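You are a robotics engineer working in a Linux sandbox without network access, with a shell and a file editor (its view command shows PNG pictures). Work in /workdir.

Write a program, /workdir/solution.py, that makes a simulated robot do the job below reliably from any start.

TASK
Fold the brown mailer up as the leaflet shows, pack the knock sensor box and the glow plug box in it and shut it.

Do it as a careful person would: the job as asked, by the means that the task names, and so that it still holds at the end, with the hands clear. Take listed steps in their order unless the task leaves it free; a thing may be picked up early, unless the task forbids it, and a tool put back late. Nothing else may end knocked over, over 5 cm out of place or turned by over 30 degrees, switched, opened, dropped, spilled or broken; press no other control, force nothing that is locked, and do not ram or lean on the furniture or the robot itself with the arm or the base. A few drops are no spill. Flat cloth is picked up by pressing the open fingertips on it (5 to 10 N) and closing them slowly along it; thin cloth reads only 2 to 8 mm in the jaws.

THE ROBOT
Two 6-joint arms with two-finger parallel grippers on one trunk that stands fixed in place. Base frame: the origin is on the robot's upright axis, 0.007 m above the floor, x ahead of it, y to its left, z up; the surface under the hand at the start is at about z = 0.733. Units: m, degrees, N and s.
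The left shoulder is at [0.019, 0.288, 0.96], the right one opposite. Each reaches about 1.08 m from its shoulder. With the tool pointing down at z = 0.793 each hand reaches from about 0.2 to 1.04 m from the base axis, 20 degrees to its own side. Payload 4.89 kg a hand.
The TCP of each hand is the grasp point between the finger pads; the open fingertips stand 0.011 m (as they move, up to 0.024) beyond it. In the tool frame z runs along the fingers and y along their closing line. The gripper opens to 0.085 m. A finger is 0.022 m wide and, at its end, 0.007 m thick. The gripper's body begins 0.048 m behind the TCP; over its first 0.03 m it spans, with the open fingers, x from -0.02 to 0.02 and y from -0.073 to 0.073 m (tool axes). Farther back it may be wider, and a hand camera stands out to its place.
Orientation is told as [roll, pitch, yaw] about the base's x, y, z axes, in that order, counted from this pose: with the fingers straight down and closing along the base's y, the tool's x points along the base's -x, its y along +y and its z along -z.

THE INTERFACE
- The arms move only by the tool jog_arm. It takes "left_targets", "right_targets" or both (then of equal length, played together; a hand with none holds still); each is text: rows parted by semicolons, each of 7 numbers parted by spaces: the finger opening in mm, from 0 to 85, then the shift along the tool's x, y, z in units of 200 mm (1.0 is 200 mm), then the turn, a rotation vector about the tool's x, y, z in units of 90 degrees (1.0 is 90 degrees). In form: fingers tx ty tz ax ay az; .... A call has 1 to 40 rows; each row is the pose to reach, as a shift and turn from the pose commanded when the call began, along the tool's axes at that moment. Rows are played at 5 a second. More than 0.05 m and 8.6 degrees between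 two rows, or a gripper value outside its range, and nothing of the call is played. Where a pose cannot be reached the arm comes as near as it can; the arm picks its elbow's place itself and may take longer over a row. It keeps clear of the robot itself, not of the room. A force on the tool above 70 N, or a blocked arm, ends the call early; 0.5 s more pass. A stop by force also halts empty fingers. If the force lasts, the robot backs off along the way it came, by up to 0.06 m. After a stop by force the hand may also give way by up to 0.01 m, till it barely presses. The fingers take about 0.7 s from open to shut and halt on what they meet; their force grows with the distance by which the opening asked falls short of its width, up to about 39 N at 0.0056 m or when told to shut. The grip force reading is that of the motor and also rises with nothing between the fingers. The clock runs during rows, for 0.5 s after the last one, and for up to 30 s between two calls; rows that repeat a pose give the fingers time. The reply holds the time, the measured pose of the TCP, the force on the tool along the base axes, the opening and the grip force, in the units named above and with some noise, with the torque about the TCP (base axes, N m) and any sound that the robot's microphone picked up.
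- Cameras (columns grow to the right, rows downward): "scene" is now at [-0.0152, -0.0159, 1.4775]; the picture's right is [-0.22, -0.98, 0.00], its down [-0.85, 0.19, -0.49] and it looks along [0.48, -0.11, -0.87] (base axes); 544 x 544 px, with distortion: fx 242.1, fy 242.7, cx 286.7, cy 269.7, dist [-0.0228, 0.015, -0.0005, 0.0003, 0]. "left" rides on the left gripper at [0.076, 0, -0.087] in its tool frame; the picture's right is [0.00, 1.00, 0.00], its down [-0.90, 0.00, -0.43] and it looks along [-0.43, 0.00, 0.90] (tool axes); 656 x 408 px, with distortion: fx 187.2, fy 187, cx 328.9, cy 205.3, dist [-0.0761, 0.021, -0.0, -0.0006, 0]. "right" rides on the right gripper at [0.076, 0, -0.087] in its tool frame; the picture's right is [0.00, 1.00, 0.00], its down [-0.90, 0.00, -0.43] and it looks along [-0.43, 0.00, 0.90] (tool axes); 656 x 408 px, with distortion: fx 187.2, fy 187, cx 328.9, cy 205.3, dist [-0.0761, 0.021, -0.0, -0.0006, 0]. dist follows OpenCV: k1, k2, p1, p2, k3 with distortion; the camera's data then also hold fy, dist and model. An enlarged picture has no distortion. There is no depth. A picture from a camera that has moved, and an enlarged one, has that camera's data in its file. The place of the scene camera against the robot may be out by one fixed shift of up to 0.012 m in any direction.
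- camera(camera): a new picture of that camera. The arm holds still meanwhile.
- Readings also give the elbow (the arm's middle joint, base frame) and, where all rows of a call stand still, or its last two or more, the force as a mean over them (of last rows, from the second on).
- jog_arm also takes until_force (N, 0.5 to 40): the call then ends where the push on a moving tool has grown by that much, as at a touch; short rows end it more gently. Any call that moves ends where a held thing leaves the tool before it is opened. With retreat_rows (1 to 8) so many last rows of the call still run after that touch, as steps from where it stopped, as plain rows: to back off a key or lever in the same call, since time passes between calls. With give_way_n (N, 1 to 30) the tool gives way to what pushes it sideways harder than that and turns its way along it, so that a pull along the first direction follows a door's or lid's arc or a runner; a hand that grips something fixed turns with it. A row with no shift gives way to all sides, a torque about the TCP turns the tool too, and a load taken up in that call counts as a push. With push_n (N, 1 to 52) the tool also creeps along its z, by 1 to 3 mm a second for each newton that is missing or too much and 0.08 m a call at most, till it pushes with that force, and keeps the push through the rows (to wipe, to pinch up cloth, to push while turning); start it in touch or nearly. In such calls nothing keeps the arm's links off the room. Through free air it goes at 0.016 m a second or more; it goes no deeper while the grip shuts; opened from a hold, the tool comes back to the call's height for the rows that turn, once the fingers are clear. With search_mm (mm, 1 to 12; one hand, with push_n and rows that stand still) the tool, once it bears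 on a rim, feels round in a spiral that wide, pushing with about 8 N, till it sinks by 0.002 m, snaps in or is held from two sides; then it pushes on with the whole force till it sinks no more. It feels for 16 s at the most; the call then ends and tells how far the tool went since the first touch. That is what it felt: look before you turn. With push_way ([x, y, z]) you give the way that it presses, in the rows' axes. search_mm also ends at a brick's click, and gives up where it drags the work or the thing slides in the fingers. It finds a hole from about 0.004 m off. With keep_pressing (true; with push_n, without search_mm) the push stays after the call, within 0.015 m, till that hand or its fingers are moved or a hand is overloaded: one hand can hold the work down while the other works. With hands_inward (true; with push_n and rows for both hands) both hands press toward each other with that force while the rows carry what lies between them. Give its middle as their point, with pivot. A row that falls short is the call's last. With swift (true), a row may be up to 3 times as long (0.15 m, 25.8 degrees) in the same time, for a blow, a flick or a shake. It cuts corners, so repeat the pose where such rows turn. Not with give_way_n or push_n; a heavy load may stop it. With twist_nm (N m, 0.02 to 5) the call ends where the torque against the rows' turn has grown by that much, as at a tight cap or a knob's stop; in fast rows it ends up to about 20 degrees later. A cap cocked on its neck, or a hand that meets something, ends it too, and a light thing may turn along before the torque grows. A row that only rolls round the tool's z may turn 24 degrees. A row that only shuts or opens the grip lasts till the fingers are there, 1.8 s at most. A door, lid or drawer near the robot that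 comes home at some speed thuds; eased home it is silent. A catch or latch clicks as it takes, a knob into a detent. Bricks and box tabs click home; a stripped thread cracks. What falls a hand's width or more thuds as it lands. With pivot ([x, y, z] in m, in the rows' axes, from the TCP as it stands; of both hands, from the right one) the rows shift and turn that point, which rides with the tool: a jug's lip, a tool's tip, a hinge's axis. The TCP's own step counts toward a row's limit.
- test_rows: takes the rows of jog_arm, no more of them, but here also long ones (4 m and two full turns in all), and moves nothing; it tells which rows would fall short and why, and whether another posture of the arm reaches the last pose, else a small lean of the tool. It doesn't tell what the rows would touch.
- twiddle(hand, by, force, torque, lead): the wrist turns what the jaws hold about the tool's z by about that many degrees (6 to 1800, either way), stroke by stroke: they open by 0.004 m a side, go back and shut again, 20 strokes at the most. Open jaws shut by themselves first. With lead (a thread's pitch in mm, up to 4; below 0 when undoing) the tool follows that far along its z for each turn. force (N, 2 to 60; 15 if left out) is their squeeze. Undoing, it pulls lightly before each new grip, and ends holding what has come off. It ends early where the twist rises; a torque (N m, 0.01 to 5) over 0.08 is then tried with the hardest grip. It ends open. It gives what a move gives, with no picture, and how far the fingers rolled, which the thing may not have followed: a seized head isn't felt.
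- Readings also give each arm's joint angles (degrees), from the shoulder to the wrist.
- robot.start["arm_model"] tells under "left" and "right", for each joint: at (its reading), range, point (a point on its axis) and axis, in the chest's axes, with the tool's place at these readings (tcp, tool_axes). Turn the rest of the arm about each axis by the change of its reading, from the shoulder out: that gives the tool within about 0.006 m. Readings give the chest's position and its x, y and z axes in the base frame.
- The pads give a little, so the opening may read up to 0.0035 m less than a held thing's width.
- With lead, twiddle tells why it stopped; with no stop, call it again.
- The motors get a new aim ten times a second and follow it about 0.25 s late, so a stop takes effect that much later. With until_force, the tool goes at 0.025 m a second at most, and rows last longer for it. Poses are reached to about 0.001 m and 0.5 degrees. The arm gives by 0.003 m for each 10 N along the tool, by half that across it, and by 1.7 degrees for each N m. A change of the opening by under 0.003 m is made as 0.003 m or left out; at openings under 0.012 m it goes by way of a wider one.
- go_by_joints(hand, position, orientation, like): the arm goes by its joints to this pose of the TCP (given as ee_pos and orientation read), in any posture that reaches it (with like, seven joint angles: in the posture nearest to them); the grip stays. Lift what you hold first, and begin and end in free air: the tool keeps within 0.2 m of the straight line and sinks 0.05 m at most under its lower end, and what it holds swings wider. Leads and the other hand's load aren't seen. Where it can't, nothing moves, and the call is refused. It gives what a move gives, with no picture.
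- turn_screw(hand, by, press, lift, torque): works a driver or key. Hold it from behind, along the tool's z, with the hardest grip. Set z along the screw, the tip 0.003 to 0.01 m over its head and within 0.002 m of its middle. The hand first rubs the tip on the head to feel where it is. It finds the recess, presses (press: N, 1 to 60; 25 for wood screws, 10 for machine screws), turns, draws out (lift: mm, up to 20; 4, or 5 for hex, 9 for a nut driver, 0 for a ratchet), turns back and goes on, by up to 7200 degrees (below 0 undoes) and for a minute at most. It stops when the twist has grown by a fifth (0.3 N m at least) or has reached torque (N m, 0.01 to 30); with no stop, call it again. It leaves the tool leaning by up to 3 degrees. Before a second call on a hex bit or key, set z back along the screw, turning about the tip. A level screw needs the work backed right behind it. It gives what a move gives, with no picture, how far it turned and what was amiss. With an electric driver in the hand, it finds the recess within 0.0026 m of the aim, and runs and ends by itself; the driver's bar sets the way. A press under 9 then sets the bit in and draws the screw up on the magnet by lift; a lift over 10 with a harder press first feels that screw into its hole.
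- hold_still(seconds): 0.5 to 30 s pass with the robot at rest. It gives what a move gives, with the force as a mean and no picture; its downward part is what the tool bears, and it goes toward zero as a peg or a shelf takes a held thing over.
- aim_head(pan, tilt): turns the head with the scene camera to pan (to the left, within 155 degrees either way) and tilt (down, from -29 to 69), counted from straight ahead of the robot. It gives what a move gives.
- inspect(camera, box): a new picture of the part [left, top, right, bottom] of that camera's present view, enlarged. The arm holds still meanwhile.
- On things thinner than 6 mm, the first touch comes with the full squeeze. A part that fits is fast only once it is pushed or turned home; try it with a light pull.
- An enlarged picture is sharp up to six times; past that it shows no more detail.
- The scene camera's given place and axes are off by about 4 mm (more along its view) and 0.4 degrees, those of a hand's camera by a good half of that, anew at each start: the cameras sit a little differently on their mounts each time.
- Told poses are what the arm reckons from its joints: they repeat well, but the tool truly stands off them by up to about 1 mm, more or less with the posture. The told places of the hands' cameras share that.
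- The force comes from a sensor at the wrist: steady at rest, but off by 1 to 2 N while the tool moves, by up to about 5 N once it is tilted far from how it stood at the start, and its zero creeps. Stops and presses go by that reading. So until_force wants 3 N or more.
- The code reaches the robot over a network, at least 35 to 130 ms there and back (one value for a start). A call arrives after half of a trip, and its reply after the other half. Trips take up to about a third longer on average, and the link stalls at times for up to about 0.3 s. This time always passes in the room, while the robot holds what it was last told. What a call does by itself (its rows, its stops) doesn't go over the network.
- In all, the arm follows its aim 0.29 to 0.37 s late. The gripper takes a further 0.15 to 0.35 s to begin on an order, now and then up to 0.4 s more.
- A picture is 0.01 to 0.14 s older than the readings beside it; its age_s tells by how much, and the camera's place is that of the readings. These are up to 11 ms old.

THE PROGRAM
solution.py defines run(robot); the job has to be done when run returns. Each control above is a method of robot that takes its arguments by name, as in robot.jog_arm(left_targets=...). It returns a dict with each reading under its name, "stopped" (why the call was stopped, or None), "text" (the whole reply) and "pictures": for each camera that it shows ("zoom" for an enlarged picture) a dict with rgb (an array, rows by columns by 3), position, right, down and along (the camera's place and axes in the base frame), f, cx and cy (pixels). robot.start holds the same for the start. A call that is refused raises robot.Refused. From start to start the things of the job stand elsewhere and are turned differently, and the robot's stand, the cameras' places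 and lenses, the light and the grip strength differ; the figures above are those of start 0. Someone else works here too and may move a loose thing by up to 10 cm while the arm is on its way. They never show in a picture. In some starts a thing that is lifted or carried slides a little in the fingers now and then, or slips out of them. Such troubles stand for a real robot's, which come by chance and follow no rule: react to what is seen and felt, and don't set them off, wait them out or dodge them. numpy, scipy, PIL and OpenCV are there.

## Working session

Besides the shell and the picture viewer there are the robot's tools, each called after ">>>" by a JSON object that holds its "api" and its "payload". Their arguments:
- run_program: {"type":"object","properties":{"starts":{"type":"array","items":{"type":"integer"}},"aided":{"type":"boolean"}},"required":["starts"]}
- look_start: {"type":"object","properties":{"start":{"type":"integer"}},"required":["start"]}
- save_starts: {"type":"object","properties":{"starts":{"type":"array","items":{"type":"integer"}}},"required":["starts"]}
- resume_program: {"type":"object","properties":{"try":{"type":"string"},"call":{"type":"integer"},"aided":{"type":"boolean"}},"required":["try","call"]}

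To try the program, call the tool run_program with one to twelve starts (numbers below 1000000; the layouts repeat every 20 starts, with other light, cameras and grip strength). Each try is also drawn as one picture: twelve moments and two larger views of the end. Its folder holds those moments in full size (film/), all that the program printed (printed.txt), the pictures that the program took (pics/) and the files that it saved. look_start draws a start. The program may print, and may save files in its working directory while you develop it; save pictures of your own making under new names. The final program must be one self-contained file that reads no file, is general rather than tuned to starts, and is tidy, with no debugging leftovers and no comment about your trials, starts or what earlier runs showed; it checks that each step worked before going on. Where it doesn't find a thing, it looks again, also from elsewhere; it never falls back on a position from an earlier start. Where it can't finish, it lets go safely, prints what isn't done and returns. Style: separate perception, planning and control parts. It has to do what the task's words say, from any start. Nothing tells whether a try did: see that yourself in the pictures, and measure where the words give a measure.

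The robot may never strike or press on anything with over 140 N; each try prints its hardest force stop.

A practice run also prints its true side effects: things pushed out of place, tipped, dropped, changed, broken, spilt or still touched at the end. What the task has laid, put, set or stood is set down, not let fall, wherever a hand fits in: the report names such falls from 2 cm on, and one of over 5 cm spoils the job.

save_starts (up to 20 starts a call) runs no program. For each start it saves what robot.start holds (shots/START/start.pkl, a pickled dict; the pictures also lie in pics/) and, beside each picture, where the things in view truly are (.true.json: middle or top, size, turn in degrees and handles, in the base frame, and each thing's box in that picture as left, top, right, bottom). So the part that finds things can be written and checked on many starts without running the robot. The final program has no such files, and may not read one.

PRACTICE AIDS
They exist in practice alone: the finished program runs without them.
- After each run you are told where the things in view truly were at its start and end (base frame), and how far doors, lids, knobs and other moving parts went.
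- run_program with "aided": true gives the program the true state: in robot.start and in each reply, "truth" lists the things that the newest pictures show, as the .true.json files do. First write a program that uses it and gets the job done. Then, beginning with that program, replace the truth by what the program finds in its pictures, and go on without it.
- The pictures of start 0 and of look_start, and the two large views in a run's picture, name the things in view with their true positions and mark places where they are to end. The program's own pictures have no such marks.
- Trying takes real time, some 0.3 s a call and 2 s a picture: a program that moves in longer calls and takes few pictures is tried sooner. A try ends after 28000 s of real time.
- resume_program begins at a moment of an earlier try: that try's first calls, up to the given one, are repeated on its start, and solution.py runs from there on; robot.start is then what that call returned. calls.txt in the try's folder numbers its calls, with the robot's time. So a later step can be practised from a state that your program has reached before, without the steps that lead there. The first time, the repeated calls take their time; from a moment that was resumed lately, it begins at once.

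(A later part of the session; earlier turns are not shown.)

```bash
cd /workdir && cat src/e_job.py
```

```text
# =============================================================================================
# Control: the steps of the job
# =============================================================================================

BENCH_LEVEL = 735     # a first guess; the true level is found by touch
SET_TIME = 6          # seconds for which a crease is held over-bent, so that it springs back less
TRIES = 5

# folds: the angles at which a step leaves its panels, once they have sprung back.
Step = namedtuple("Step", "what action folds", defaults=[{}])


class Job:
    """Carries the steps out and checks each one."""

    def __init__(self, robot):
        self.arms = Arms(robot)
        self.eyes = Eyes(self.arms)
        self.mailer = self.bench = None
        self.holds, self.unpacked = {}, list(CARTONS)

    def steps(self):
        def both(name, angle):
            return {f"{hand} {name}": angle for hand in HANDS}

        yield Step("find the blank", self.survey)
        yield Step("find the bench's height", self.feel_bench)
        yield Step("lay the blank square", self.lay_square)
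        yield Step("lift the front wall", self.lift_front, {"front wall": 44})
        yield Step("fold the front wall up", self.fold_front, {"front wall": 95, **both("front ear", -44)})
        yield Step("lift the tuck", self.lift_tuck, {"tuck": 44})
        yield Step("lift the back wall", self.lift_back, {"back wall": 48, "tuck": 41, "lid": 0})
        yield Step("fold the back wall up", self.fold_back,
                   {"back wall": 93, "lid": -40, "tuck": 35, **both("back ear", -44)})
        yield Step("make room for the sides", self.lay_square)
        for hand in ("right", "left"):
            for end, name in ((-1, f"{hand} front ear"), (1, f"{hand} back ear")):
                yield Step(f"fold the {name} in", partial(self.fold_ear, hand, end), {name: 86})
        for hand in HANDS:
            outer, rim, inner = (f"{hand} {name}" for name in ("outer wall", "rim", "inner wall"))
            yield Step(f"lift the {inner}", partial(self.lift_inner, hand), {inner: 34})
            yield Step(f"lift the {outer}", partial(self.lift_outer, hand), {outer: 47, inner: 27})
            yield Step(f"roll the {inner} over", partial(self.roll_side, hand), {outer: 90, rim: 92, inner: 88})
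        for carton in CARTONS:
            yield Step(f"pack the {carton.name}", partial(self.pack, carton))
        for hand in ("right", "left"):
            yield Step(f"fold the {hand} wing in", partial(self.fold_wing, hand), {f"{hand} wing": 94})
        yield Step("fold the tuck", self.fold_tuck, {"lid": -15, "tuck": 58})
        yield Step("shut the lid", self.shut_lid)

    def carry_out(self, step):
        """Repeats a step till the mailer is seen to have the folds that it should leave."""
        for attempt in range(TRIES):
            try:
                if attempt and step.folds and not self.holds:
                    self.lay_square()
                step.action()
                self.stand_by()
                before = {name: self.mailer.folds.get(name, 0) for name in step.folds}
                self.look(self.mailer.folded(step.folds), before)
                finished = True
            except Trouble as trouble:
                print(f"Trying to {step.what}: {trouble}.")
                self.let_go()
                if self.mailer:
                    self.look(self.mailer, step.folds)
                finished = bool(step.folds)
            if finished and all(abs(self.mailer.folds[name] - angle) < 22 for name, angle in step.folds.items()):
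                return
        raise Trouble(f"{TRIES} tries to {step.what} failed")

    # ---- What the steps share ----

    def look(self, expected=None, other_folds=None):
        arguments = expected or self.mailer, other_folds or {}
        try:
            self.mailer = self.eyes.follow(*arguments)
        except Trouble:
            self.let_go()
            self.park()
            self.mailer = self.eyes.follow(*arguments)

    def check_unmoved(self, frame):
        self.look()
        if self.mailer.frame.apart(frame) > 10:
            raise Trouble("the mailer has moved")

    def go(self, hand, *path, limit=None, **options):
        """Moves one hand; with a limit, it must not end up pushing harder than that."""
        touched = self.arms.move({hand: path}, **options)
        if limit and np.linalg.norm(self.arms.push(hand)) > limit:
            raise Trouble(f"the {hand} hand is caught")
        return touched

    def park(self):
        self.arms.move({hand: [pose] for hand, pose in PARKED.items()})

    def stand_by(self):
        """Takes the hands that hold nothing up and aside."""
        paths = {}
        for hand in set(HANDS) - set(self.holds):
            here, there = self.arms.aim[hand], standby(self.mailer.frame, hand)
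            if np.linalg.norm(here.tcp - there.tcp) > 25:
                paths[hand] = [here.raised(max(0, there.tcp[2] - here.tcp[2] - 60)), there]
        if paths:
            self.arms.move(paths)

    def let_go(self):
        """Frees both hands, wherever they are."""
        self.holds = {}
        if not self.mailer:
            return
        for hand in sorted(HANDS, key=lambda hand: -self.arms.pose(hand).tcp[2]):
            here = self.arms.pose(hand)
            here = here.opened(min(85, here.gap + 25) if here.gap > 1 else 0)
            if np.linalg.norm(here.tcp - standby(self.mailer.frame, hand).tcp) > 25:
                try:
                    self.go(hand, *[here] * 5, here.drawn_back(70), step=20)
                except Trouble as trouble:
                    print(f"Letting go: {trouble}.")
        self.stand_by()

    def hold(self, worker, kind):
        """Has the other hand press the mailer down; returns the poses for the worker."""
        side = Side(self.mailer, worker)
        if self.holds.get(side.holder) != kind:
            for hand in HANDS:
                if hand == side.holder or kind != "on the rim":
                    self.release(hand)
            pose = side.at(*HOLDS[kind])
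            self.go(side.holder, pose.raised(135 - side.place_of(pose)[2]))
            if not self.holds:
                self.check_unmoved(side.mailer.frame)
            self.arms.press({side.holder: pose})
            self.holds[side.holder] = kind
            self.check_unmoved(side.mailer.frame)
        return Side(self.mailer, worker)

    def release(self, hand):
        kind = self.holds.pop(hand, None)
        if kind:
            here = self.arms.pose(hand).opened(70 if kind == "by the tuck" else 0)
            self.go(hand, *[here] * (5 if here.gap else 1), here.raised(3), here.drawn_back(120), step=25)
            self.go(hand, standby(self.mailer.frame, hand))
        if kind == "by the tuck":
            self.look(self.mailer.folded({"lid": -20, "tuck": 25}), {"lid": 0, "tuck": 0})

    def pinch(self, hand, *path, step=10):
        self.go(hand, *path, step=step, wait=4)
        self.check_pinch(hand)

    def check_pinch(self, hand):
        if not 1 < self.arms.pose(hand).gap < 7:
            raise Trouble(f"the {hand} hand has no card between its fingers")

    # ---- Finding the blank and laying it square ----

    def correct(self, shift):
        self.eyes.offset = self.eyes.offset + shift
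        self.mailer = self.mailer._replace(frame=self.mailer.frame.shifted(shift))

    def survey(self):
        """Finds the blank, and corrects the head's camera by two opposite views from a hand."""
        self.park()
        self.mailer = seen = self.eyes.find_blank(BENCH_LEVEL)
        middle = seen.frame.to_base(MIDDLE)
        hand = nearer_hand(middle)
        above = Pose(vec(min(middle[0], 720), middle[1], middle[2] + 280), tool(180), 85)
        middles = []
        for camera in (90, 270):
            self.go(hand, above, above._replace(axes=tool(camera)), wait=2)
            mailer, share = fit_mailer(self.eyes.from_hand(hand), seen, free_height=True)
            if share < 0.7:
                raise Trouble("the blank is not where it was")
            middles.append(mailer.frame.to_base(MIDDLE))
        self.stand_by()
        self.look()
        if self.mailer.frame.apart(seen.frame) > 2:
            raise Trouble("the blank has moved")
        self.correct(np.mean(middles, axis=0) - middle)

    def feel_bench(self):
        spot = self.mailer.frame.to_base((0, 20, CARD))
        hand, touch = nearer_hand(spot), fingertip_on(spot)
        self.go(hand, touch.raised(60))
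        self.arms.press({hand: touch})
        self.correct((self.arms.pose(hand).tcp[2] - touch.tcp[2] + 0.3) * EZ)

    def find_carton(self, carton):
        frame = self.eyes.find_carton(carton, self.mailer.frame.to_base(MIDDLE))
        for shift in (vec(0, 0, 0), vec(-130, 0, 120)):
            if not frame:
                self.arms.move({hand: [pose.shifted(shift)] for hand, pose in PARKED.items()})
                frame = self.eyes.find_carton(carton, self.mailer.frame.to_base(MIDDLE))
        if not frame:
            raise Trouble(f"the {carton.name} is not to be seen")
        return frame

    def lay_square(self):
        """Slides the mailer to a good site with two fingertips, after setting aside any box in the way."""
        for _ in range(12):
            if not self.bench:
                self.park()
            cartons = {carton: self.find_carton(carton) for carton in self.unpacked}
            if not self.bench:
                self.bench = Bench(self.eyes.overview(self.mailer.frame.origin[2]), self.mailer, cartons)
            site = choose_site(self.mailer, self.bench)
            if self.set_aside(cartons, site or self.mailer.frame):
                self.look()
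            if not site or not self.slide(site):
                break
        if abs(wrap(self.mailer.frame.yaw + 90)) > 20:
            raise Trouble("the mailer does not lie square")

    def set_aside(self, cartons, site):
        """Moves the boxes that are in the way; tells whether there were any."""
        clearance, moved = work_clearance(self.mailer, site, self.bench), False
        for carton, frame in cartons.items():
            if self.bench.grid.read(clearance, frame.to_base(footprint(carton))).min() <= 0:
                side = Side(Mailer(site, {}), "right" if site.to_local(frame.origin)[0] > 0 else "left")
                taken = [cartons[each].origin for each in cartons if each != carton]
                spot = free_spot(carton, frame, side, self.bench, clearance, taken)
                if spot:
                    self.carry(side, carton, frame, side.round_carton(carton, spot, 0))
                    self.stand_by()
                    cartons[carton], moved = spot, True
        return moved

    def slide(self, site):
        """One stroke toward the site; False if there is no room for the fingers."""
        start = self.mailer.frame
        frames = [frame for frame in slide_frames(start, site, 1.1) if abs(frame.yaw - start.yaw) <= 60]
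        paths = plan_slide(self.mailer, frames, self.bench)
        if not paths:
            return False
        self.arms.move({hand: [path[0].raised(110)] for hand, path in paths.items()})
        self.check_unmoved(start)
        self.arms.press({hand: path[0] for hand, path in paths.items()})
        self.check_unmoved(start)
        self.arms.move(paths, step=5, until_force=25)
        reached = np.argmin(sum(np.linalg.norm([pose.tcp for pose in path] - self.arms.pose(hand).tcp, axis=1)
                                for hand, path in paths.items()))
        self.mailer = self.mailer._replace(frame=frames[round(reached / 1.1)])
        self.arms.move({hand: [self.arms.pose(hand).opened(0).raised(20)] for hand in HANDS}, step=10)
        self.stand_by()
        self.look()
        return True

    # ---- The boxes ----

    def sight(self, side, carton, expected):
        """Takes the hand over a box and finds it anew; from aside, if glare and the arm spoil the views."""
        above, near = side.round_carton(carton, expected, carton.width + 25).raised(110), expected.origin
        for aside in (0, 90):
            self.go(side.worker, above.shifted(aside * above.axes[:, 0]), wait=2)
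            frame = (locate_carton(self.eyes.from_hand(side.worker), carton, near)
                     or locate_carton(self.eyes.zoom(near[None], 100), carton, near))
            if frame:
                return frame
        raise Trouble(f"the {carton.name} is not where it was")

    def pick(self, side, carton, frame):
        """Grips a box across its width; returns the pose of the grip."""
        for _ in range(TRIES):
            expected, frame = frame, self.sight(side, carton, frame)
            if frame.apart(expected, 0) < 8:
                break
        grip = side.round_carton(carton, frame, carton.width + 25)
        self.go(side.worker, grip.raised(100), grip.raised(20))
        if self.go(side.worker, grip, step=5, until_force=8):
            raise Trouble(f"a finger came down on the {carton.name}")
        for width in (carton.width, carton.height):
            self.go(side.worker, grip.opened(width - 3), wait=5)
            if abs(self.arms.pose(side.worker).gap - width) < 2:
                return grip.opened(width - 3)
        raise Trouble(f"the {carton.name} is not between the fingers")

    def carry(self, side, carton, frame, goal):
        hand = side.worker
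        self.stand_by()
        grip = self.pick(side, carton, frame)
        route = side.carry_route(grip, goal.opened(grip.gap))
        for index, pose in enumerate(route):
            try:
                self.go(hand, pose, step=25, limit=12)
            except Trouble:
                self.go(hand, *route[:index][::-1], route[0], step=25)
                self.set_down(hand, grip)
                raise
            if self.arms.pose(hand).gap < grip.gap + 1:
                raise Trouble(f"the {carton.name} slipped out")
        self.set_down(hand, goal.opened(grip.gap))

    def set_down(self, hand, pose):
        self.go(hand, pose, step=4, until_force=5)
        free = self.arms.aim[hand].opened(pose.gap + 8)
        self.go(hand, *[free] * 5, free.raised(110), step=20)

    def is_packed(self, carton, view):
        floor = self.mailer.frame.origin[2] + CARD
        places = [self.mailer.frame.to_local(place) for _, place in ink_patches(view, carton, floor)]
        return any(abs(x) < 75 and abs(y) < 55 for x, y, _ in places)

    def pack(self, carton):
        self.unpacked = [each for each in self.unpacked if each != carton]
        for hand in HANDS:
            self.release(hand)
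        self.look()
        frame = self.eyes.find_carton(carton, self.mailer.frame.origin)
        if not frame or abs(self.mailer.frame.to_local(frame.origin)).max() < HALF_X:
            side = Side(self.mailer, "right")
            self.go("right", side.moved(side.in_berth(carton, 85), (60, 0, 150)), wait=1)
            if self.is_packed(carton, self.eyes.from_hand("right")):
                return
            self.stand_by()
            frame = self.find_carton(carton)
        side = Side(self.mailer, "right" if self.mailer.frame.to_local(frame.origin)[0] > 0 else "left")
        self.carry(side, carton, frame, side.in_berth(carton, 0))
        if not self.is_packed(carton, self.eyes.from_hand(side.worker)):
            raise Trouble(f"the {carton.name} is not to be seen in the mailer")

    # ---- The front and back walls ----

    def lift_edge(self, side, edge):
        """Feels for a cut edge, in line with the holder, sets the fingers down beside it and carries it up."""
        hand, outward, holding = side.worker, edge.outward, self.arms.aim[side.holder]

        def finger(tip, push=(0, 0, 0)):
            return side.at(tip, edge.axes, 0, edge.finger_edge, push)

        def touch(*path):
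            self.go(hand, *path, step=4, wait=2, limit=25)
            return side.place_of(self.arms.pose(hand), edge.finger_edge)

        along = np.cross(EZ, outward)
        end = edge.crease + edge.length * outward
        end += (side.place_of(self.arms.pose(side.holder)) - end) @ along * along
        on_top = finger(end - 12 * outward + CARD / 2 * EZ, -5 * EZ)
        self.go(hand, on_top.raised(75), on_top.raised(8), wait=1, limit=12)
        end[2] = np.clip(touch(on_top)[2] - CARD, -2, 2) + 0.9
        beside = finger(end + 6 * outward)
        self.go(hand, on_top.raised(8), beside.raised(10), step=10)
        end = touch(beside, beside, finger(end, -6 * outward))
        end[2] = touch(finger(end + 0.4 * outward), finger(end + 0.4 * outward - EZ, -7 * EZ))[2]
        arc = side.edge_arc(edge, end - edge.length * outward)
        self.arms.move({hand: [*arc, arc[-1], arc[-1], side.moved(arc[-1], 30 * outward + 14 * EZ)],
                        side.holder: [holding._replace(push=5 * side.axes @ outward)] * (len(arc) - 3) + [holding]})

    def lift_front(self):
        self.lift_edge(self.hold("right", "for the front"), FRONT_EDGE)

    def fold_front(self):
        """Pushes the lifted front wall far over, so that it springs back to upright."""
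        side = self.hold("right", "for the front")
        on_wall = side.on_front_wall
        before = side.moved(on_wall(0, 68), 20 * EZ)
        self.go(side.worker, before.raised(70), before, limit=15)
        self.go(side.worker, on_wall(60, 30), on_wall(80, 45), *map(on_wall, range(90, 141, 10)),
                on_wall(150, push=(0, 4, -11)), on_wall(166, push=(0, 3, -18)), step=12)
        self.arms.rest(SET_TIME)
        self.go(side.worker, *map(on_wall, range(150, 69, -20)), on_wall(70).raised(40), step=20)

    def hold_for_back(self):
        worker = "left" if beyond_reach("right", self.mailer.frame.to_base((0, 330, 0))) else "right"
        return self.hold(worker, "for the back")

    def lift_tuck(self):
        self.lift_edge(self.hold_for_back(), TUCK_EDGE)

    def lift_back(self):
        """Raises the back wall and the lid by the tuck."""
        side = self.hold_for_back()
        hand, wall = side.worker, self.mailer.folds.get("back wall", 0)
        path = side.gather_edge(TUCK_EDGE, WALL + LID, wall, ACROSS)
        self.go(hand, path[0].raised(70), path[0], wait=1, limit=12)
        self.pinch(hand, *path[1:], side.round_tuck(wall, 90, 24), side.round_tuck(wall, 90))
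        self.go(hand, *[side.round_tuck(angle, 90 + 0.4 * angle) for angle in np.linspace(wall, 100, 11)], step=20)
        self.check_pinch(hand)
        self.arms.rest(3)
        free = side.round_tuck(55, 95, 50)
        self.go(hand, *[side.round_tuck(angle, angle + 40) for angle in (85, 70, 55)], free, free, free,
                free.opened(85).drawn_back(60))

    def fold_back(self):
        """Over-bends the back wall by the wings of the lid, which meanwhile bends the other way."""
        side = self.hold_for_back()
        path = side.gather_wing()
        self.go(side.worker, path[0], wait=1)
        self.go(side.worker, *path[1:], step=20, wait=1)
        self.pinch(side.worker, path[-1].opened(0), step=20)

        def grip_height(wall):
            return side.place_of(self.arms.pose(side.worker))[2] - CARD / 2 - WALL * sin(wall)

        def wing(hand, wall, lid, push=0, gap=0):
            return Side(self.mailer, hand).round_wing(height, wall, lid, push, gap)

        def bend(hands, *shapes, **options):
            self.arms.move({hand: [wing(hand, *shape) for shape in shapes] for hand in hands}, **options)

        height = grip_height(90)
        bend([side.worker], (92, -8, 8), (95, -16, 10), (100, -28, 12), (110, -38, 12), (120, -42, 12),
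             step=8, turn=3, wait=2)
        self.check_pinch(side.worker)
        self.release(side.holder)
        astride = wing(side.holder, 120, -42, 0, 50)
        self.go(side.holder, astride.drawn_back(50), wait=1)
        self.pinch(side.holder, astride, wing(side.holder, 120, -42), step=20)
        bend(HANDS, (130, -48, 8), (140, -55, 9), (150, -63, 12), (160, -72, 18), step=8)
        for _ in range(3):
            # The wings may creep up between the fingers under this load.
            bend(HANDS, (166, -76, 22), step=8)
            self.arms.rest(SET_TIME / 3)
            height = grip_height(163)
        bend(HANDS, (150, -66, 3), (130, -52, 3), (112, -37, 2), step=20)
        self.arms.move({hand: [wing(hand, 112, -37, 0, gap) for gap in (15, 40, 70, 85, 85)]
                        + [Side(self.mailer, hand).at((107, 75, 170), ACROSS, 85)] for hand in HANDS}, step=15)

    # ---- The ears and the side walls ----

    def fold_ear(self, hand, end):
        side = self.hold(hand, "between the walls")
        on_ear = partial(side.on_ear, end)
        behind = side.moved(on_ear(-56), 3 * end * EY)
        self.go(hand, side.moved(behind, (40, 0, 110)), side.moved(behind, (40, 0, 20)), behind, limit=14)
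        for last in (0, 50, 100, 150):
            self.go(hand, *map(on_ear, range(last - 50, last + 1, 10)), step=10, wait=1, limit=16)
        self.arms.rest(SET_TIME - 1)
        self.go(hand, *map(on_ear, range(135, 59, -15)), side.moved(on_ear(60), (50, 0, 80)))

    def lift_inner(self, hand):
        self.lift_edge(self.hold(hand, "between the walls"), SIDE_EDGE)

    def lift_outer(self, hand):
        """Raises an outer wall by its inner wall."""
        side = self.hold(hand, "between the walls")
        grip, wall = side.round_inner_wall, self.mailer.folds.get(f"{hand} outer wall", 0)
        path = side.gather_edge(SIDE_EDGE, WALL + RIM / 2, wall, ALONG)
        self.go(hand, path[0].raised(70), path[0], wait=1, limit=12)
        self.pinch(hand, *path[1:], grip(wall, 24), grip(wall))
        self.go(hand, *map(grip, np.linspace(wall, 90, 12)))
        self.check_pinch(hand)
        self.arms.rest(3)
        free = grip(45, 50)
        self.go(hand, grip(75), grip(60), grip(45), free, free, free, free.raised(50))

    def roll_side(self, hand):
        """Sweeps the inner wall over the ears, then presses the rim down till the tabs click into the base."""
        side = self.hold(hand, "between the walls")
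        astride, seating = side.astride_side, side.seating_side
        if self.mailer.folds[f"{hand} inner wall"] < 50:
            self.go(hand, astride(190, 140), astride(190, 85), limit=12)
            self.go(hand, astride(140, 95), astride(100, 105), astride(70, 105), astride(52, 92), astride(42, 72),
                    astride(40, 52, 54), step=10, wait=1, limit=20)
        else:
            self.go(hand, astride(52, 140, 85), astride(52, 40, 85), limit=12)
            self.go(hand, astride(18, 34, 73), step=10, wait=1, limit=20)
        self.mailer = self.mailer.folded({f"{hand} outer wall": 51, f"{hand} rim": 30, f"{hand} inner wall": 75})
        self.go(hand, astride(44, 36, 46), astride(60, 29, 30), astride(69, 28, 21), step=3, wait=1)
        self.go(hand, astride(69, 30, 21, 35), turn=6, wait=1)
        self.go(hand, seating(17, 0), seating(17, 38), step=3, wait=8)
        for gap in (8.5, 7.5, 9, 6.5, 8):
            self.go(hand, seating(17, 0), wait=3)
            self.go(hand, seating(gap, 0), wait=8)
            self.go(hand, seating(gap, 48), step=3, wait=5)
            if "click" in self.arms.heard:
                break
        self.go(hand, seating(14, 0), wait=2)
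        self.go(hand, seating(14, 40), step=5, wait=3)
        self.go(hand, seating(14, -10), *[astride(55, 22, 60, 35)] * 4, astride(55, 110, 60, 35))

    # ---- The lid ----

    def hold_tuck(self, worker):
        """Has the other hand hold the lid upright by its tuck; returns the poses for the worker."""
        holder = other(worker)
        if self.holds.get(holder) != "by the tuck":
            self.hold(holder, "on the rim")
            side = Side(self.mailer, worker)
            lid = min(99 - self.mailer.folds["tuck"], 85)
            path = side.gather_tuck(lid)
            self.go(holder, self.arms.aim[holder].raised(70), path[0].raised(100), path[0], limit=12)
            self.pinch(holder, *path, step=15)
            self.go(holder, *[side.holding_tuck(slope, 90) for slope in np.linspace(lid, 90, 5)], wait=1)
            self.go(holder, self.arms.pose(holder)._replace(gap=0, push=-15 * EZ), wait=2)
            self.check_pinch(holder)
            self.holds[holder] = "by the tuck"
            self.mailer = self.mailer.folded({"lid": 0, "tuck": 0})
            self.release(worker)
        return Side(self.mailer, worker)

    def fold_wing(self, hand):
        side = self.hold_tuck(hand)
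        on_wing = side.on_wing
        self.go(hand, side.moved(on_wing(-20), (60, 0, 0)), on_wing(-20), limit=12)
        for last in (30, 80, 130):
            self.go(hand, *map(on_wing, range(last - 40, last + 1, 10)), step=10, wait=1, limit=20)
        self.go(hand, *map(on_wing, (140, 150, 159)))
        self.arms.rest(SET_TIME)
        self.go(hand, *map(on_wing, range(150, 74, -15)), side.moved(on_wing(75), (70, 0, 30)))

    def fold_tuck(self):
        self.hold_tuck("left")
        self.hold("right", "on the rim")
        tuck = Side(self.mailer, "left").holding_tuck
        self.go("right", tuck(90, 90), tuck(80, 105), tuck(65, 115), tuck(50, 125), tuck(35, 140), step=12, turn=6)
        self.check_pinch("right")
        self.arms.rest(3)
        self.go("right", tuck(50, 140), tuck(65, 140), tuck(80, 145), tuck(90, 148), step=12, turn=6, wait=2)
        free = tuck(80, 140, 70)
        self.go("right", tuck(80, 140), free, free, free, free.drawn_back(70))
        del self.holds["right"]

    def tip_lid(self, side):
        """Pushes the lid forward from behind, till it stays half shut."""
        hand = side.worker
        self.go(hand, *[side.at(tip, ACROSS) for tip in ((200, 60, 260), (0, 140, 260), (0, 140, 145))], limit=12)
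        self.go(hand, *[side.on_lid(opening, 27) for opening in range(90, 19, -10)], step=12, limit=25)
        self.arms.rest(3)
        back = [side.on_lid(opening, 27) for opening in range(30, 61, 10)]
        self.go(hand, *back, back[-1].raised(45), step=15)
        self.mailer = self.mailer.folded({"lid": 42})

    def tuck_in(self, side):
        """Leads the tuck in behind the front wall and presses the lid home."""
        hand, above = side.worker, side.astride_tuck(50, 45)
        self.go(hand, above.raised(55), above.raised(55), above.raised(15), step=15, wait=1)
        self.go(hand, side.astride_tuck(50, 50), side.astride_tuck(44, 58), step=5, wait=1, limit=12)
        self.go(hand, *[side.astride_tuck(42, tuck) for tuck in (60, 70, 80, 90, 100, 108)], step=4, wait=3)
        self.go(hand, *[side.astride_tuck(opening, 108) for opening in (36, 30, 25)], step=4, wait=2, limit=25)
        self.go(hand, side.on_lid(25, 42, -15, 70), side.on_lid(22, 35, 0, 70), step=4, wait=1)
        self.go(hand, *[side.on_lid(opening, 30, 0, 70) for opening in (15, 8, 3)], step=4, wait=1, limit=25)
        home = side.on_lid(0, 30, 0, 70)
        self.go(hand, home._replace(push=-8 * EZ), step=2, wait=2)
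        self.arms.rest(SET_TIME)
        self.go(hand, home.raised(5), home.raised(100), step=15)
        self.mailer = self.mailer.folded({"lid": 90, "tuck": 90, "left wing": 90, "right wing": 90})

    def shut_lid(self):
        hand = nearer_hand(self.mailer.frame.origin)
        self.release(hand)
        side = self.hold(hand, "on the rim")
        self.tip_lid(side)
        self.tuck_in(side)
        self.release(side.holder)
        self.go(hand, side.at((190, 0, 130), leaning(30, 0)), wait=2)
        view = self.eyes.from_hand(hand)
        seen, _ = fit_mailer(view, scan_folds(view, self.mailer, {"lid": 42, "tuck": 58}), {"lid": 15, "tuck": 15})
        self.mailer = self.mailer.folded(seen.folds)
        if seen.folds["lid"] < 79:
            raise Trouble("the lid stands open")


def run(robot):
    job = Job(robot)
    steps = list(job.steps())
    try:
        while steps:
            job.carry_out(steps[0])
            del steps[0]
        print("The mailer is folded, packed and shut.")
    except Trouble as trouble:
        print(f"Stopped: {trouble}. Not done: {'; '.join(step.what for step in steps)}.")
    try:
        job.let_go()
        job.park()
    except Trouble as trouble:
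        print(f"The hands are not parked: {trouble}.")
```

```bash
cd /workdir && cat src/b_perception.py
```

```text
# =============================================================================================
# Perception
# =============================================================================================

class Grid:
    """A level raster in the base frame; rows grow with x, columns with y."""

    def __init__(self, centre, half, cell):
        self.corner, self.cell = vec(*centre[:2]) - half, cell
        self.shape = tuple(int(2 * h / cell) + 1 for h in np.broadcast_to(half, 2))

    def points(self, z):
        places = self.corner + self.cell * np.indices(self.shape).transpose(1, 2, 0)
        return np.dstack([places, np.full(self.shape, z)])

    def pixels(self, points):
        return ((np.asarray(points)[..., :2] - self.corner) / self.cell)[..., ::-1]

    def fill(self, shapes):
        return fill_hulls(self.shape, [self.pixels(shape) for shape in shapes])

    def distance_to(self, mask):
        return ndimage.distance_transform_edt(~mask) * self.cell if mask.any() else np.full(self.shape, 1e3)

    def signed_distance_to(self, mask):
        return self.distance_to(mask) - self.distance_to(~mask)

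    def read(self, raster, points):
        return sample(raster, self.pixels(points))


def sample(image, pixels):
    return ndimage.map_coordinates(image, [pixels[..., 1], pixels[..., 0]], output=float, order=1, mode="nearest")


def fill_hulls(shape, pixel_sets):
    mask = np.zeros(shape, np.uint8)
    for pixels in pixel_sets:
        cv2.fillConvexPoly(mask, cv2.convexHull(np.round(pixels * 16).astype(np.int32)), 1, shift=4)
    return mask > 0


def morph(mask, operation, radius):
    size = 2 * int(round(radius)) + 1
    disc = cv2.getStructuringElement(cv2.MORPH_ELLIPSE, (size, size))
    return cv2.morphologyEx(mask.astype(np.uint8), operation, disc) > 0


def patches(mask, least):
    """The connected parts of a mask that have at least so many pixels, the largest first."""
    labels, count = ndimage.label(mask, np.ones((3, 3)))
    sizes = np.bincount(labels.ravel(), minlength=count + 1)[1:]
    return [labels == i + 1 for i in np.argsort(-sizes) if sizes[i] >= least]


def contrast(colour):
    """The largest step in any colour channel around each pixel."""
    return cv2.morphologyEx(colour, cv2.MORPH_GRADIENT, np.ones((3, 3))).max(2)


def arm_spheres(joints, axes, hand):
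    """Rows of x, y, z and radius that cover an arm and its gripper."""
    def on_tool(*point):
        return hand.tcp + hand.axes @ point

    upper_end = joints[3] + axes[1] * ((joints[1] - joints[3]) @ axes[1])
    chain = [joints[0], joints[1], upper_end, *joints[3:], on_tool(0, 0, -110)]
    rods = list(zip(chain, chain[1:], (85, 75, 85, 65, 66, 62, 52)))
    rods += [(on_tool(-40, 0, -100), on_tool(82, 0, -100), 32), (on_tool(0, -52, -60), on_tool(0, 52, -60), 25)]
    for s in (-1, 1):
        root = on_tool(0, s * (hand.gap / 2 + 14), tip_length(hand.gap) - 48)
        rods += [(on_tool(0, s * 45, -55), root, 22), (root, hand.tip((0, s * (hand.gap / 2 + 8))), 14)]
    return np.array([(*point, radius) for start, end, radius in rods
                     for point in np.linspace(start, end, int(3 * np.linalg.norm(end - start) / radius) + 2)])


class Camera:
    """The camera of a picture, standing off its given place by offset."""

    def __init__(self, picture, offset=0):
        self.position = 1000 * vec(*picture["position"]) + offset
        self.axes = np.array([picture[name] for name in ("right", "down", "along")], float)
        self.focal = vec(picture["f"], picture.get("fy", picture["f"]))
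        self.centre = vec(picture["cx"], picture["cy"])
        self.k1, self.k2 = picture.get("dist", (0, 0))[:2]
        self.shape = picture["rgb"].shape[:2]

    def project(self, points):
        local = (points - self.position) @ self.axes.T
        flat = local[..., :2] / np.maximum(local[..., 2:], 10)
        square = np.minimum((flat ** 2).sum(-1, keepdims=True), 4)
        return self.centre + self.focal * flat * (1 + self.k1 * square + self.k2 * square ** 2)

    def shows(self, points):
        pixels = self.project(points)
        return ((pixels > 3) & (pixels < vec(*self.shape[::-1]) - 4)).all(-1)

    def pixel_size(self, point):
        return (point - self.position) @ self.axes[2] / self.focal[0]

    def window(self, points):
        """The box of the picture's own proportions that holds these points."""
        pixels, size = self.project(points), vec(*self.shape[::-1])
        half = size * np.clip((np.ptp(pixels, axis=0) / size).max(), 0.17, 0.98) / 2
        middle = np.clip((pixels.min(0) + pixels.max(0)) / 2, half, size - half)
        return [int(v) for v in (*(middle - half), *(middle + half))]

    def shadow(self, points, z):
        """Where the sight lines through these points meet the level z."""
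        rays = points - self.position
        return self.position + rays * (z - self.position[2]) / rays[..., 2:]

    def ground(self, pixel, z):
        return self.shadow(self.position + vec(*(pixel - self.centre) / self.focal, 1) @ self.axes, z)


class View(Camera):
    """A picture, its colours scaled so that the bench is (1, 1, 1), with masks of card and of the arms."""

    def __init__(self, picture, spheres, offset=0):
        super().__init__(picture, offset)
        self.hidden = self.cover(spheres)
        colour = cv2.GaussianBlur(np.asarray(picture["rgb"], np.float32), (0, 0), 0.8)
        self.colour = colour / self.bench_colour(colour[~self.hidden][::7])
        red, green, blue = cv2.split(self.colour)
        tan = ((red - blue) / np.sqrt(red + blue + 0.05) > 0.14) & (green - blue > 0.25 * (red - blue))
        self.card = ndimage.binary_fill_holes(morph(morph(tan, cv2.MORPH_OPEN, 1), cv2.MORPH_CLOSE, 1))

    def cover(self, spheres):
        mask = np.zeros(self.shape, np.uint8)
        for centre, radius, pixel in zip(spheres[:, :3], spheres[:, 3], self.project(spheres[:, :3])):
            ray = centre - self.position
            slant = ray @ self.axes[2] / np.linalg.norm(ray)
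            if slant > 0.4 and np.linalg.norm(ray) > 2 * radius:
                size = radius / self.pixel_size(centre) / np.sqrt(slant)
                cv2.circle(mask, tuple(int(v) for v in pixel), int(size) + 1, 1, -1)
        if mask.mean() > 0.97:
            raise Trouble("the arms hide the view")
        return mask > 0

    @staticmethod
    def bench_colour(pixels):
        pale = pixels[pixels.min(1) >= np.percentile(pixels.min(1), 85)]
        shade = pixels / np.median(pale, axis=0)
        return np.median(pixels[(shade.min(1) > 0.7) & (np.ptp(shade, axis=1) < 0.08)], axis=0)

    def from_above(self, image, grid, z, outside=0):
        pixels = self.project(grid.points(z)).astype(np.float32)
        return cv2.remap(np.asarray(image, np.float32), pixels, None, cv2.INTER_LINEAR, borderValue=outside)

    def silhouette(self, mailer):
        return fill_hulls(self.shape, [self.project(corners) for corners in mailer.corners()])


def edge_weights(spacing=4):
    """The matrix that turns the panels' corners into points along all their edges."""
    total, first, rows = sum(map(len, PRISMS.values())), 0, []
    for corners in PRISMS.values():
        count = len(corners) // 2
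        for start in range(2 * count):
            end = start - start % count + (start + 1) % count
            steps = int(np.linalg.norm(corners[end] - corners[start]) / spacing) + 1
            for share in (np.arange(steps) + 0.5) / steps:
                rows.append(np.zeros(total))
                rows[-1][[first + start, first + end]] = 1 - share, share
        first += 2 * count
    return np.array(rows)


EDGE_WEIGHTS = edge_weights()


def outline_weights(view, mailer):
    """The rows of EDGE_WEIGHTS that lie on the mailer's outline and in plain view."""
    corners = mailer.corners()
    points = EDGE_WEIGHTS @ np.vstack(corners)
    pixels = view.project(points)
    solid = morph(view.silhouette(mailer), cv2.MORPH_CLOSE, 4 / view.pixel_size(mailer.frame.origin))
    inner = morph(solid, cv2.MORPH_ERODE, 2)
    keep = view.shows(points) & (sample(inner, pixels) < 0.5) & (sample(view.hidden, pixels) == 0)
    for panel in corners:
        sides = ConvexHull(view.project(panel), qhull_options="QJ").equations
        keep &= (pixels @ sides[:, :2].T + sides[:, 2]).max(1) > -0.3
    return EDGE_WEIGHTS[keep]


def agreement(view, mailer):
    """Card pixels that the mailer would cover, less the other pixels that it would cover."""
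    covered = view.silhouette(mailer) & ~view.hidden
    return 2 * np.count_nonzero(covered & view.card) - np.count_nonzero(covered)


def scan_folds(view, mailer, other_folds, margin=120):
    """The mailer as given, or folded toward the other folds if that suits the view better by so many mm2."""
    shapes = [mailer.folded({name: (1 - share) * mailer.folds.get(name, 0) + share * angle
                             for name, angle in other_folds.items()}) for share in np.linspace(0, 1, 9)]
    scores = view.pixel_size(mailer.frame.origin) ** 2 * np.array([agreement(view, shape) for shape in shapes])
    return shapes[np.flatnonzero(scores >= scores.max() - margin)[0]]


def search_mailer(view, mailer, turns):
    """The mailer, shifted anywhere in the view and turned by one of these angles, where it suits best."""
    origin = mailer.frame.origin
    scene, stamp = Grid(origin, 720, 4), Grid(origin, 360, 4)
    evidence = view.from_above(np.where(view.hidden, 0, 2 * view.card - 1), scene, origin[2])
    found = []
    for turn in turns:
        turned = mailer._replace(frame=Frame(origin, mailer.frame.yaw + turn))
        inside = stamp.fill([view.shadow(corners, origin[2]) for corners in turned.corners()])
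        template = 2 * inside.astype(np.float32) - morph(inside, cv2.MORPH_DILATE, 3)
        _, score, _, (column, row) = cv2.minMaxLoc(cv2.matchTemplate(evidence, template, cv2.TM_CCORR))
        shift = scene.corner + scene.cell * vec(row, column) - stamp.corner
        found.append((score, Frame(origin + (*shift, 0), turned.frame.yaw)))
    return mailer._replace(frame=max(found, key=lambda entry: entry[0])[1])


def fit_mailer(view, mailer, loose=None, free_height=False):
    """Fits the mailer's outline to the card in a view.

    loose gives the spread of the folds that may be off. Returns the mailer and the share of
    its outline that lies on an edge of the card.
    """
    loose = loose or {}
    distance = view.pixel_size(mailer.frame.origin) * np.where(
        view.card, 0.5 - ndimage.distance_transform_edt(view.card),
        ndimage.distance_transform_edt(~view.card) - 0.5).astype(np.float32)
    spread = vec(15, 15, 25 if free_height else 0, 6, *loose.values())

    def changed(change):
        change = change * spread
        folds = {name: mailer.folds.get(name, 0) + by for name, by in zip(loose, change[4:])}
        return Mailer(Frame(mailer.frame.origin + change[:3], mailer.frame.yaw + change[3]), {**mailer.folds, **folds})

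    def misses(change, weights):
        return sample(distance, view.project(weights @ np.vstack(changed(change).corners())))

    def residuals(change, weights, tolerance):
        miss = misses(change, weights)
        return np.r_[np.sign(miss) * np.sqrt(np.log1p((miss / tolerance) ** 2)), 1.5 * change]

    best = np.zeros(len(spread))
    for tolerance in (8, 4, 2, 1.5, 1.5):
        weights = outline_weights(view, changed(best))
        if len(weights) < 40:
            return mailer, 0.0
        best = least_squares(residuals, best, args=(weights, tolerance), max_nfev=12, ftol=1e-4).x
    return changed(best), float(np.mean(abs(misses(best, weights)) < 2.5))


def ink_patches(view, carton, z):
    """The patches of a box's colour and about its size, each with the place at the level z below it."""
    hue, saturation, value = cv2.split(cv2.cvtColor(view.colour, cv2.COLOR_RGB2HSV))
    ink = (abs(wrap(hue - carton.hue)) < 18) & (saturation > 0.3) & (saturation * value > 0.08)
    pixel_size = view.pixel_size(view.ground(vec(*view.shape[::-1]) / 2, z))
    for group in patches(morph(ink, cv2.MORPH_CLOSE, 0.3 * carton.width / pixel_size), 15):
        patch = morph(ink & group, cv2.MORPH_CLOSE, 0.5 + 0.08 * carton.width / pixel_size)
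        near = view.ground(np.argwhere(patch).mean(0)[::-1], z + 0.8 * carton.height) - 0.8 * carton.height * EZ
        area = patch.sum() * view.pixel_size(near) ** 2 / (carton.length * carton.width)
        if 0.08 < area < 1.6 and 150 < near[0] < 1050 and abs(near[1]) < 650:
            yield patch, near


def ink_pattern(view, carton, frame):
    """Where a box would show its colour: on a band of its top, high on its sides and on its ends."""
    x, y, z = carton.length / 2, carton.width / 2, carton.height
    faces = [prism(rectangle(-x, x, -0.1 * y, y), z, z)]
    eye = frame.to_local(view.position)
    for s in (-1, 1):
        if s * eye[0] > x:
            faces.append(prism([(s * x, -y), (s * x, y)], 0, z))
        if s * eye[1] > y:
            faces.append(prism([(-x, s * y), (x, s * y)], 0.45 * z, z))
    return fill_hulls(view.shape, [view.project(frame.to_base(face)) for face in faces])


def fit_carton(view, carton, patch, near):
    """The frame (X along the box) whose pattern best covers a patch of ink, and their overlap."""
    def placed(change):
        return Frame(near + (*change[:2], 0), change[2])

    def misfit(change):
        pattern = ink_pattern(view, carton, placed(change))
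        return -np.count_nonzero(pattern & patch) / np.count_nonzero(pattern | patch)

    def lettering(change):
        x, y, z = 0.45 * carton.length, carton.width / 2, carton.height
        corners = placed(change).to_base(prism(rectangle(-x, x, -0.85 * y, -0.35 * y), z, z))
        white_band = fill_hulls(view.shape, [view.project(corners)])
        return np.count_nonzero(white_band & (contrast(view.colour) > 0.1)) / max(white_band.sum(), 1)

    turn = min(range(0, 180, 10), key=lambda yaw: misfit((0, 0, yaw)) + misfit((0, 0, yaw + 180)))
    fits = [minimize(misfit, start, method="Nelder-Mead", options={
        "initial_simplex": start + 6 * np.eye(4, 3), "xatol": 0.2, "fatol": 0.003})
        for start in (vec(0, 0, turn), vec(0, 0, turn + 180))]
    best = min(fits, key=lambda fit: fit.fun - 0.3 * lettering(fit.x))
    return placed(best.x), -best.fun


def locate_carton(view, carton, near):
    """The frame of a box that lies in plain view near this place, or None."""
    fits = [fit_carton(view, carton, patch, place) for patch, place in ink_patches(view, carton, near[2])
            if np.linalg.norm(place - near) < 125]
    whole = [(frame, overlap) for frame, overlap in fits if view.shows(carton.corners(frame)).all()]
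    frame, overlap = max(whole, key=lambda entry: entry[1], default=(None, 0))
    return frame if overlap > 0.64 else None


class Bench:
    """How far each place is from the bench's edge (inside) and from other things on it (room)."""

    def __init__(self, view, mailer, cartons):
        z = mailer.frame.origin[2]
        grid = self.grid = Grid((620, 0), (460, 600), 3)
        colour = view.from_above(view.colour, grid, z)
        even = view.from_above(contrast(cv2.blur(view.colour, (3, 3))), grid, z) < 0.07
        bare = morph(even & (colour.min(2) > 0.68) & (np.ptp(colour, axis=2) < 0.1), cv2.MORPH_OPEN, 2)
        own = [carton.corners(frame) for carton, frame in cartons.items()] + mailer.corners()
        from_own = grid.distance_to(grid.fill([view.shadow(corners, z) for corners in own]))
        top = [patch for patch in patches(bare, 150) if np.count_nonzero(patch & (from_own < 18)) > 40]
        if not top:
            raise Trouble("the bench top is not in view")
        top = np.any(top, axis=0)
        self.inside = grid.signed_distance_to(~fill_hulls(grid.shape, [np.argwhere(top)[:, ::-1]])) + 3
        in_view, taken = view.from_above(~view.hidden, grid, z) == 1, np.zeros(grid.shape, bool)
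        for thing in patches(morph(in_view & ~top & (from_own > 16) & (self.inside > 24), cv2.MORPH_OPEN, 1), 80):
            taken |= thing & (from_own[thing].max() > 45)
        self.room = grid.signed_distance_to(np.logical_or.accumulate(taken, axis=0)) + 6


class Eyes:
    """Takes pictures and finds the mailer and the boxes in them."""

    WORK_AREA = rectangle(220, 1000, -520, 450)

    def __init__(self, arms):
        self.arms, self.offset = arms, np.zeros(3)
        self.wide = arms.call("camera", camera="scene")["pictures"]["scene"]

    def turn_head(self, pan, tilt):
        self.arms.call("aim_head", pan=pan, tilt=tilt)
        self.wide = self.arms.call("camera", camera="scene")["pictures"]["scene"]

    def zoom(self, points, margin=0):
        """An enlarged view from the head of these points and a margin around them."""
        around = np.vstack([points + (x, y, 0) for x, y in rectangle(-margin, margin, -margin, margin)])
        reply = self.arms.call("inspect", camera="scene", box=Camera(self.wide, self.offset).window(around))
        return View(reply["pictures"]["zoom"], self.arms.spheres(), self.offset)

    def overview(self, z):
        return self.zoom(prism(self.WORK_AREA, z, z))

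    def from_hand(self, hand):
        reply = self.arms.call("inspect", camera=hand, box=[80, 0, 576, 308])
        return View(reply["pictures"]["zoom"], self.arms.spheres())

    def find_blank(self, z):
        """The flat blank, wherever it lies at about the level z."""
        for head in (None, (0, 55), (25, 50), (-25, 50)):
            if head:
                self.turn_head(*head)
            guess = search_mailer(self.overview(z), Mailer(Frame((550, 0, z), 0), {}), range(-270, 90, 4))
            mailer, share = fit_mailer(self.zoom(np.vstack(guess.corners()), 35), guess, free_height=True)
            if share > 0.7:
                return mailer
        raise Trouble("the blank is not to be seen")

    def follow(self, mailer, other_folds):
        """The mailer near where it was, or else anywhere; it may be folded toward the other folds instead."""
        loose = {name: 5 for name in mailer.folds} | {name: 15 for name in other_folds}
        found = []
        for search in (False, True):
            if search:
                mailer = search_mailer(self.overview(mailer.frame.origin[2]), mailer, range(-60, 61, 4))
            view = self.zoom(np.vstack(mailer.corners() + mailer.folded(other_folds).corners()), 40)
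            placed, _ = fit_mailer(view, scan_folds(view, mailer, other_folds))
            found.append(fit_mailer(view, scan_folds(view, mailer._replace(frame=placed.frame), other_folds), loose))
            if found[-1][1] > 0.75:
                break
        mailer, share = max(found, key=lambda entry: entry[1])
        if share < 0.5:
            raise Trouble("the mailer does not look as it should")
        return mailer

    def find_carton(self, carton, near):
        """The frame of a box anywhere on the bench, sought from this place outward, or None."""
        places = [place for _, place in ink_patches(self.overview(near[2]), carton, near[2])]
        for place in sorted(places, key=lambda place: np.linalg.norm(place - near))[:3]:
            frame = locate_carton(self.zoom(place[None], 100), carton, place)
            if frame:
                return frame
        return None
```

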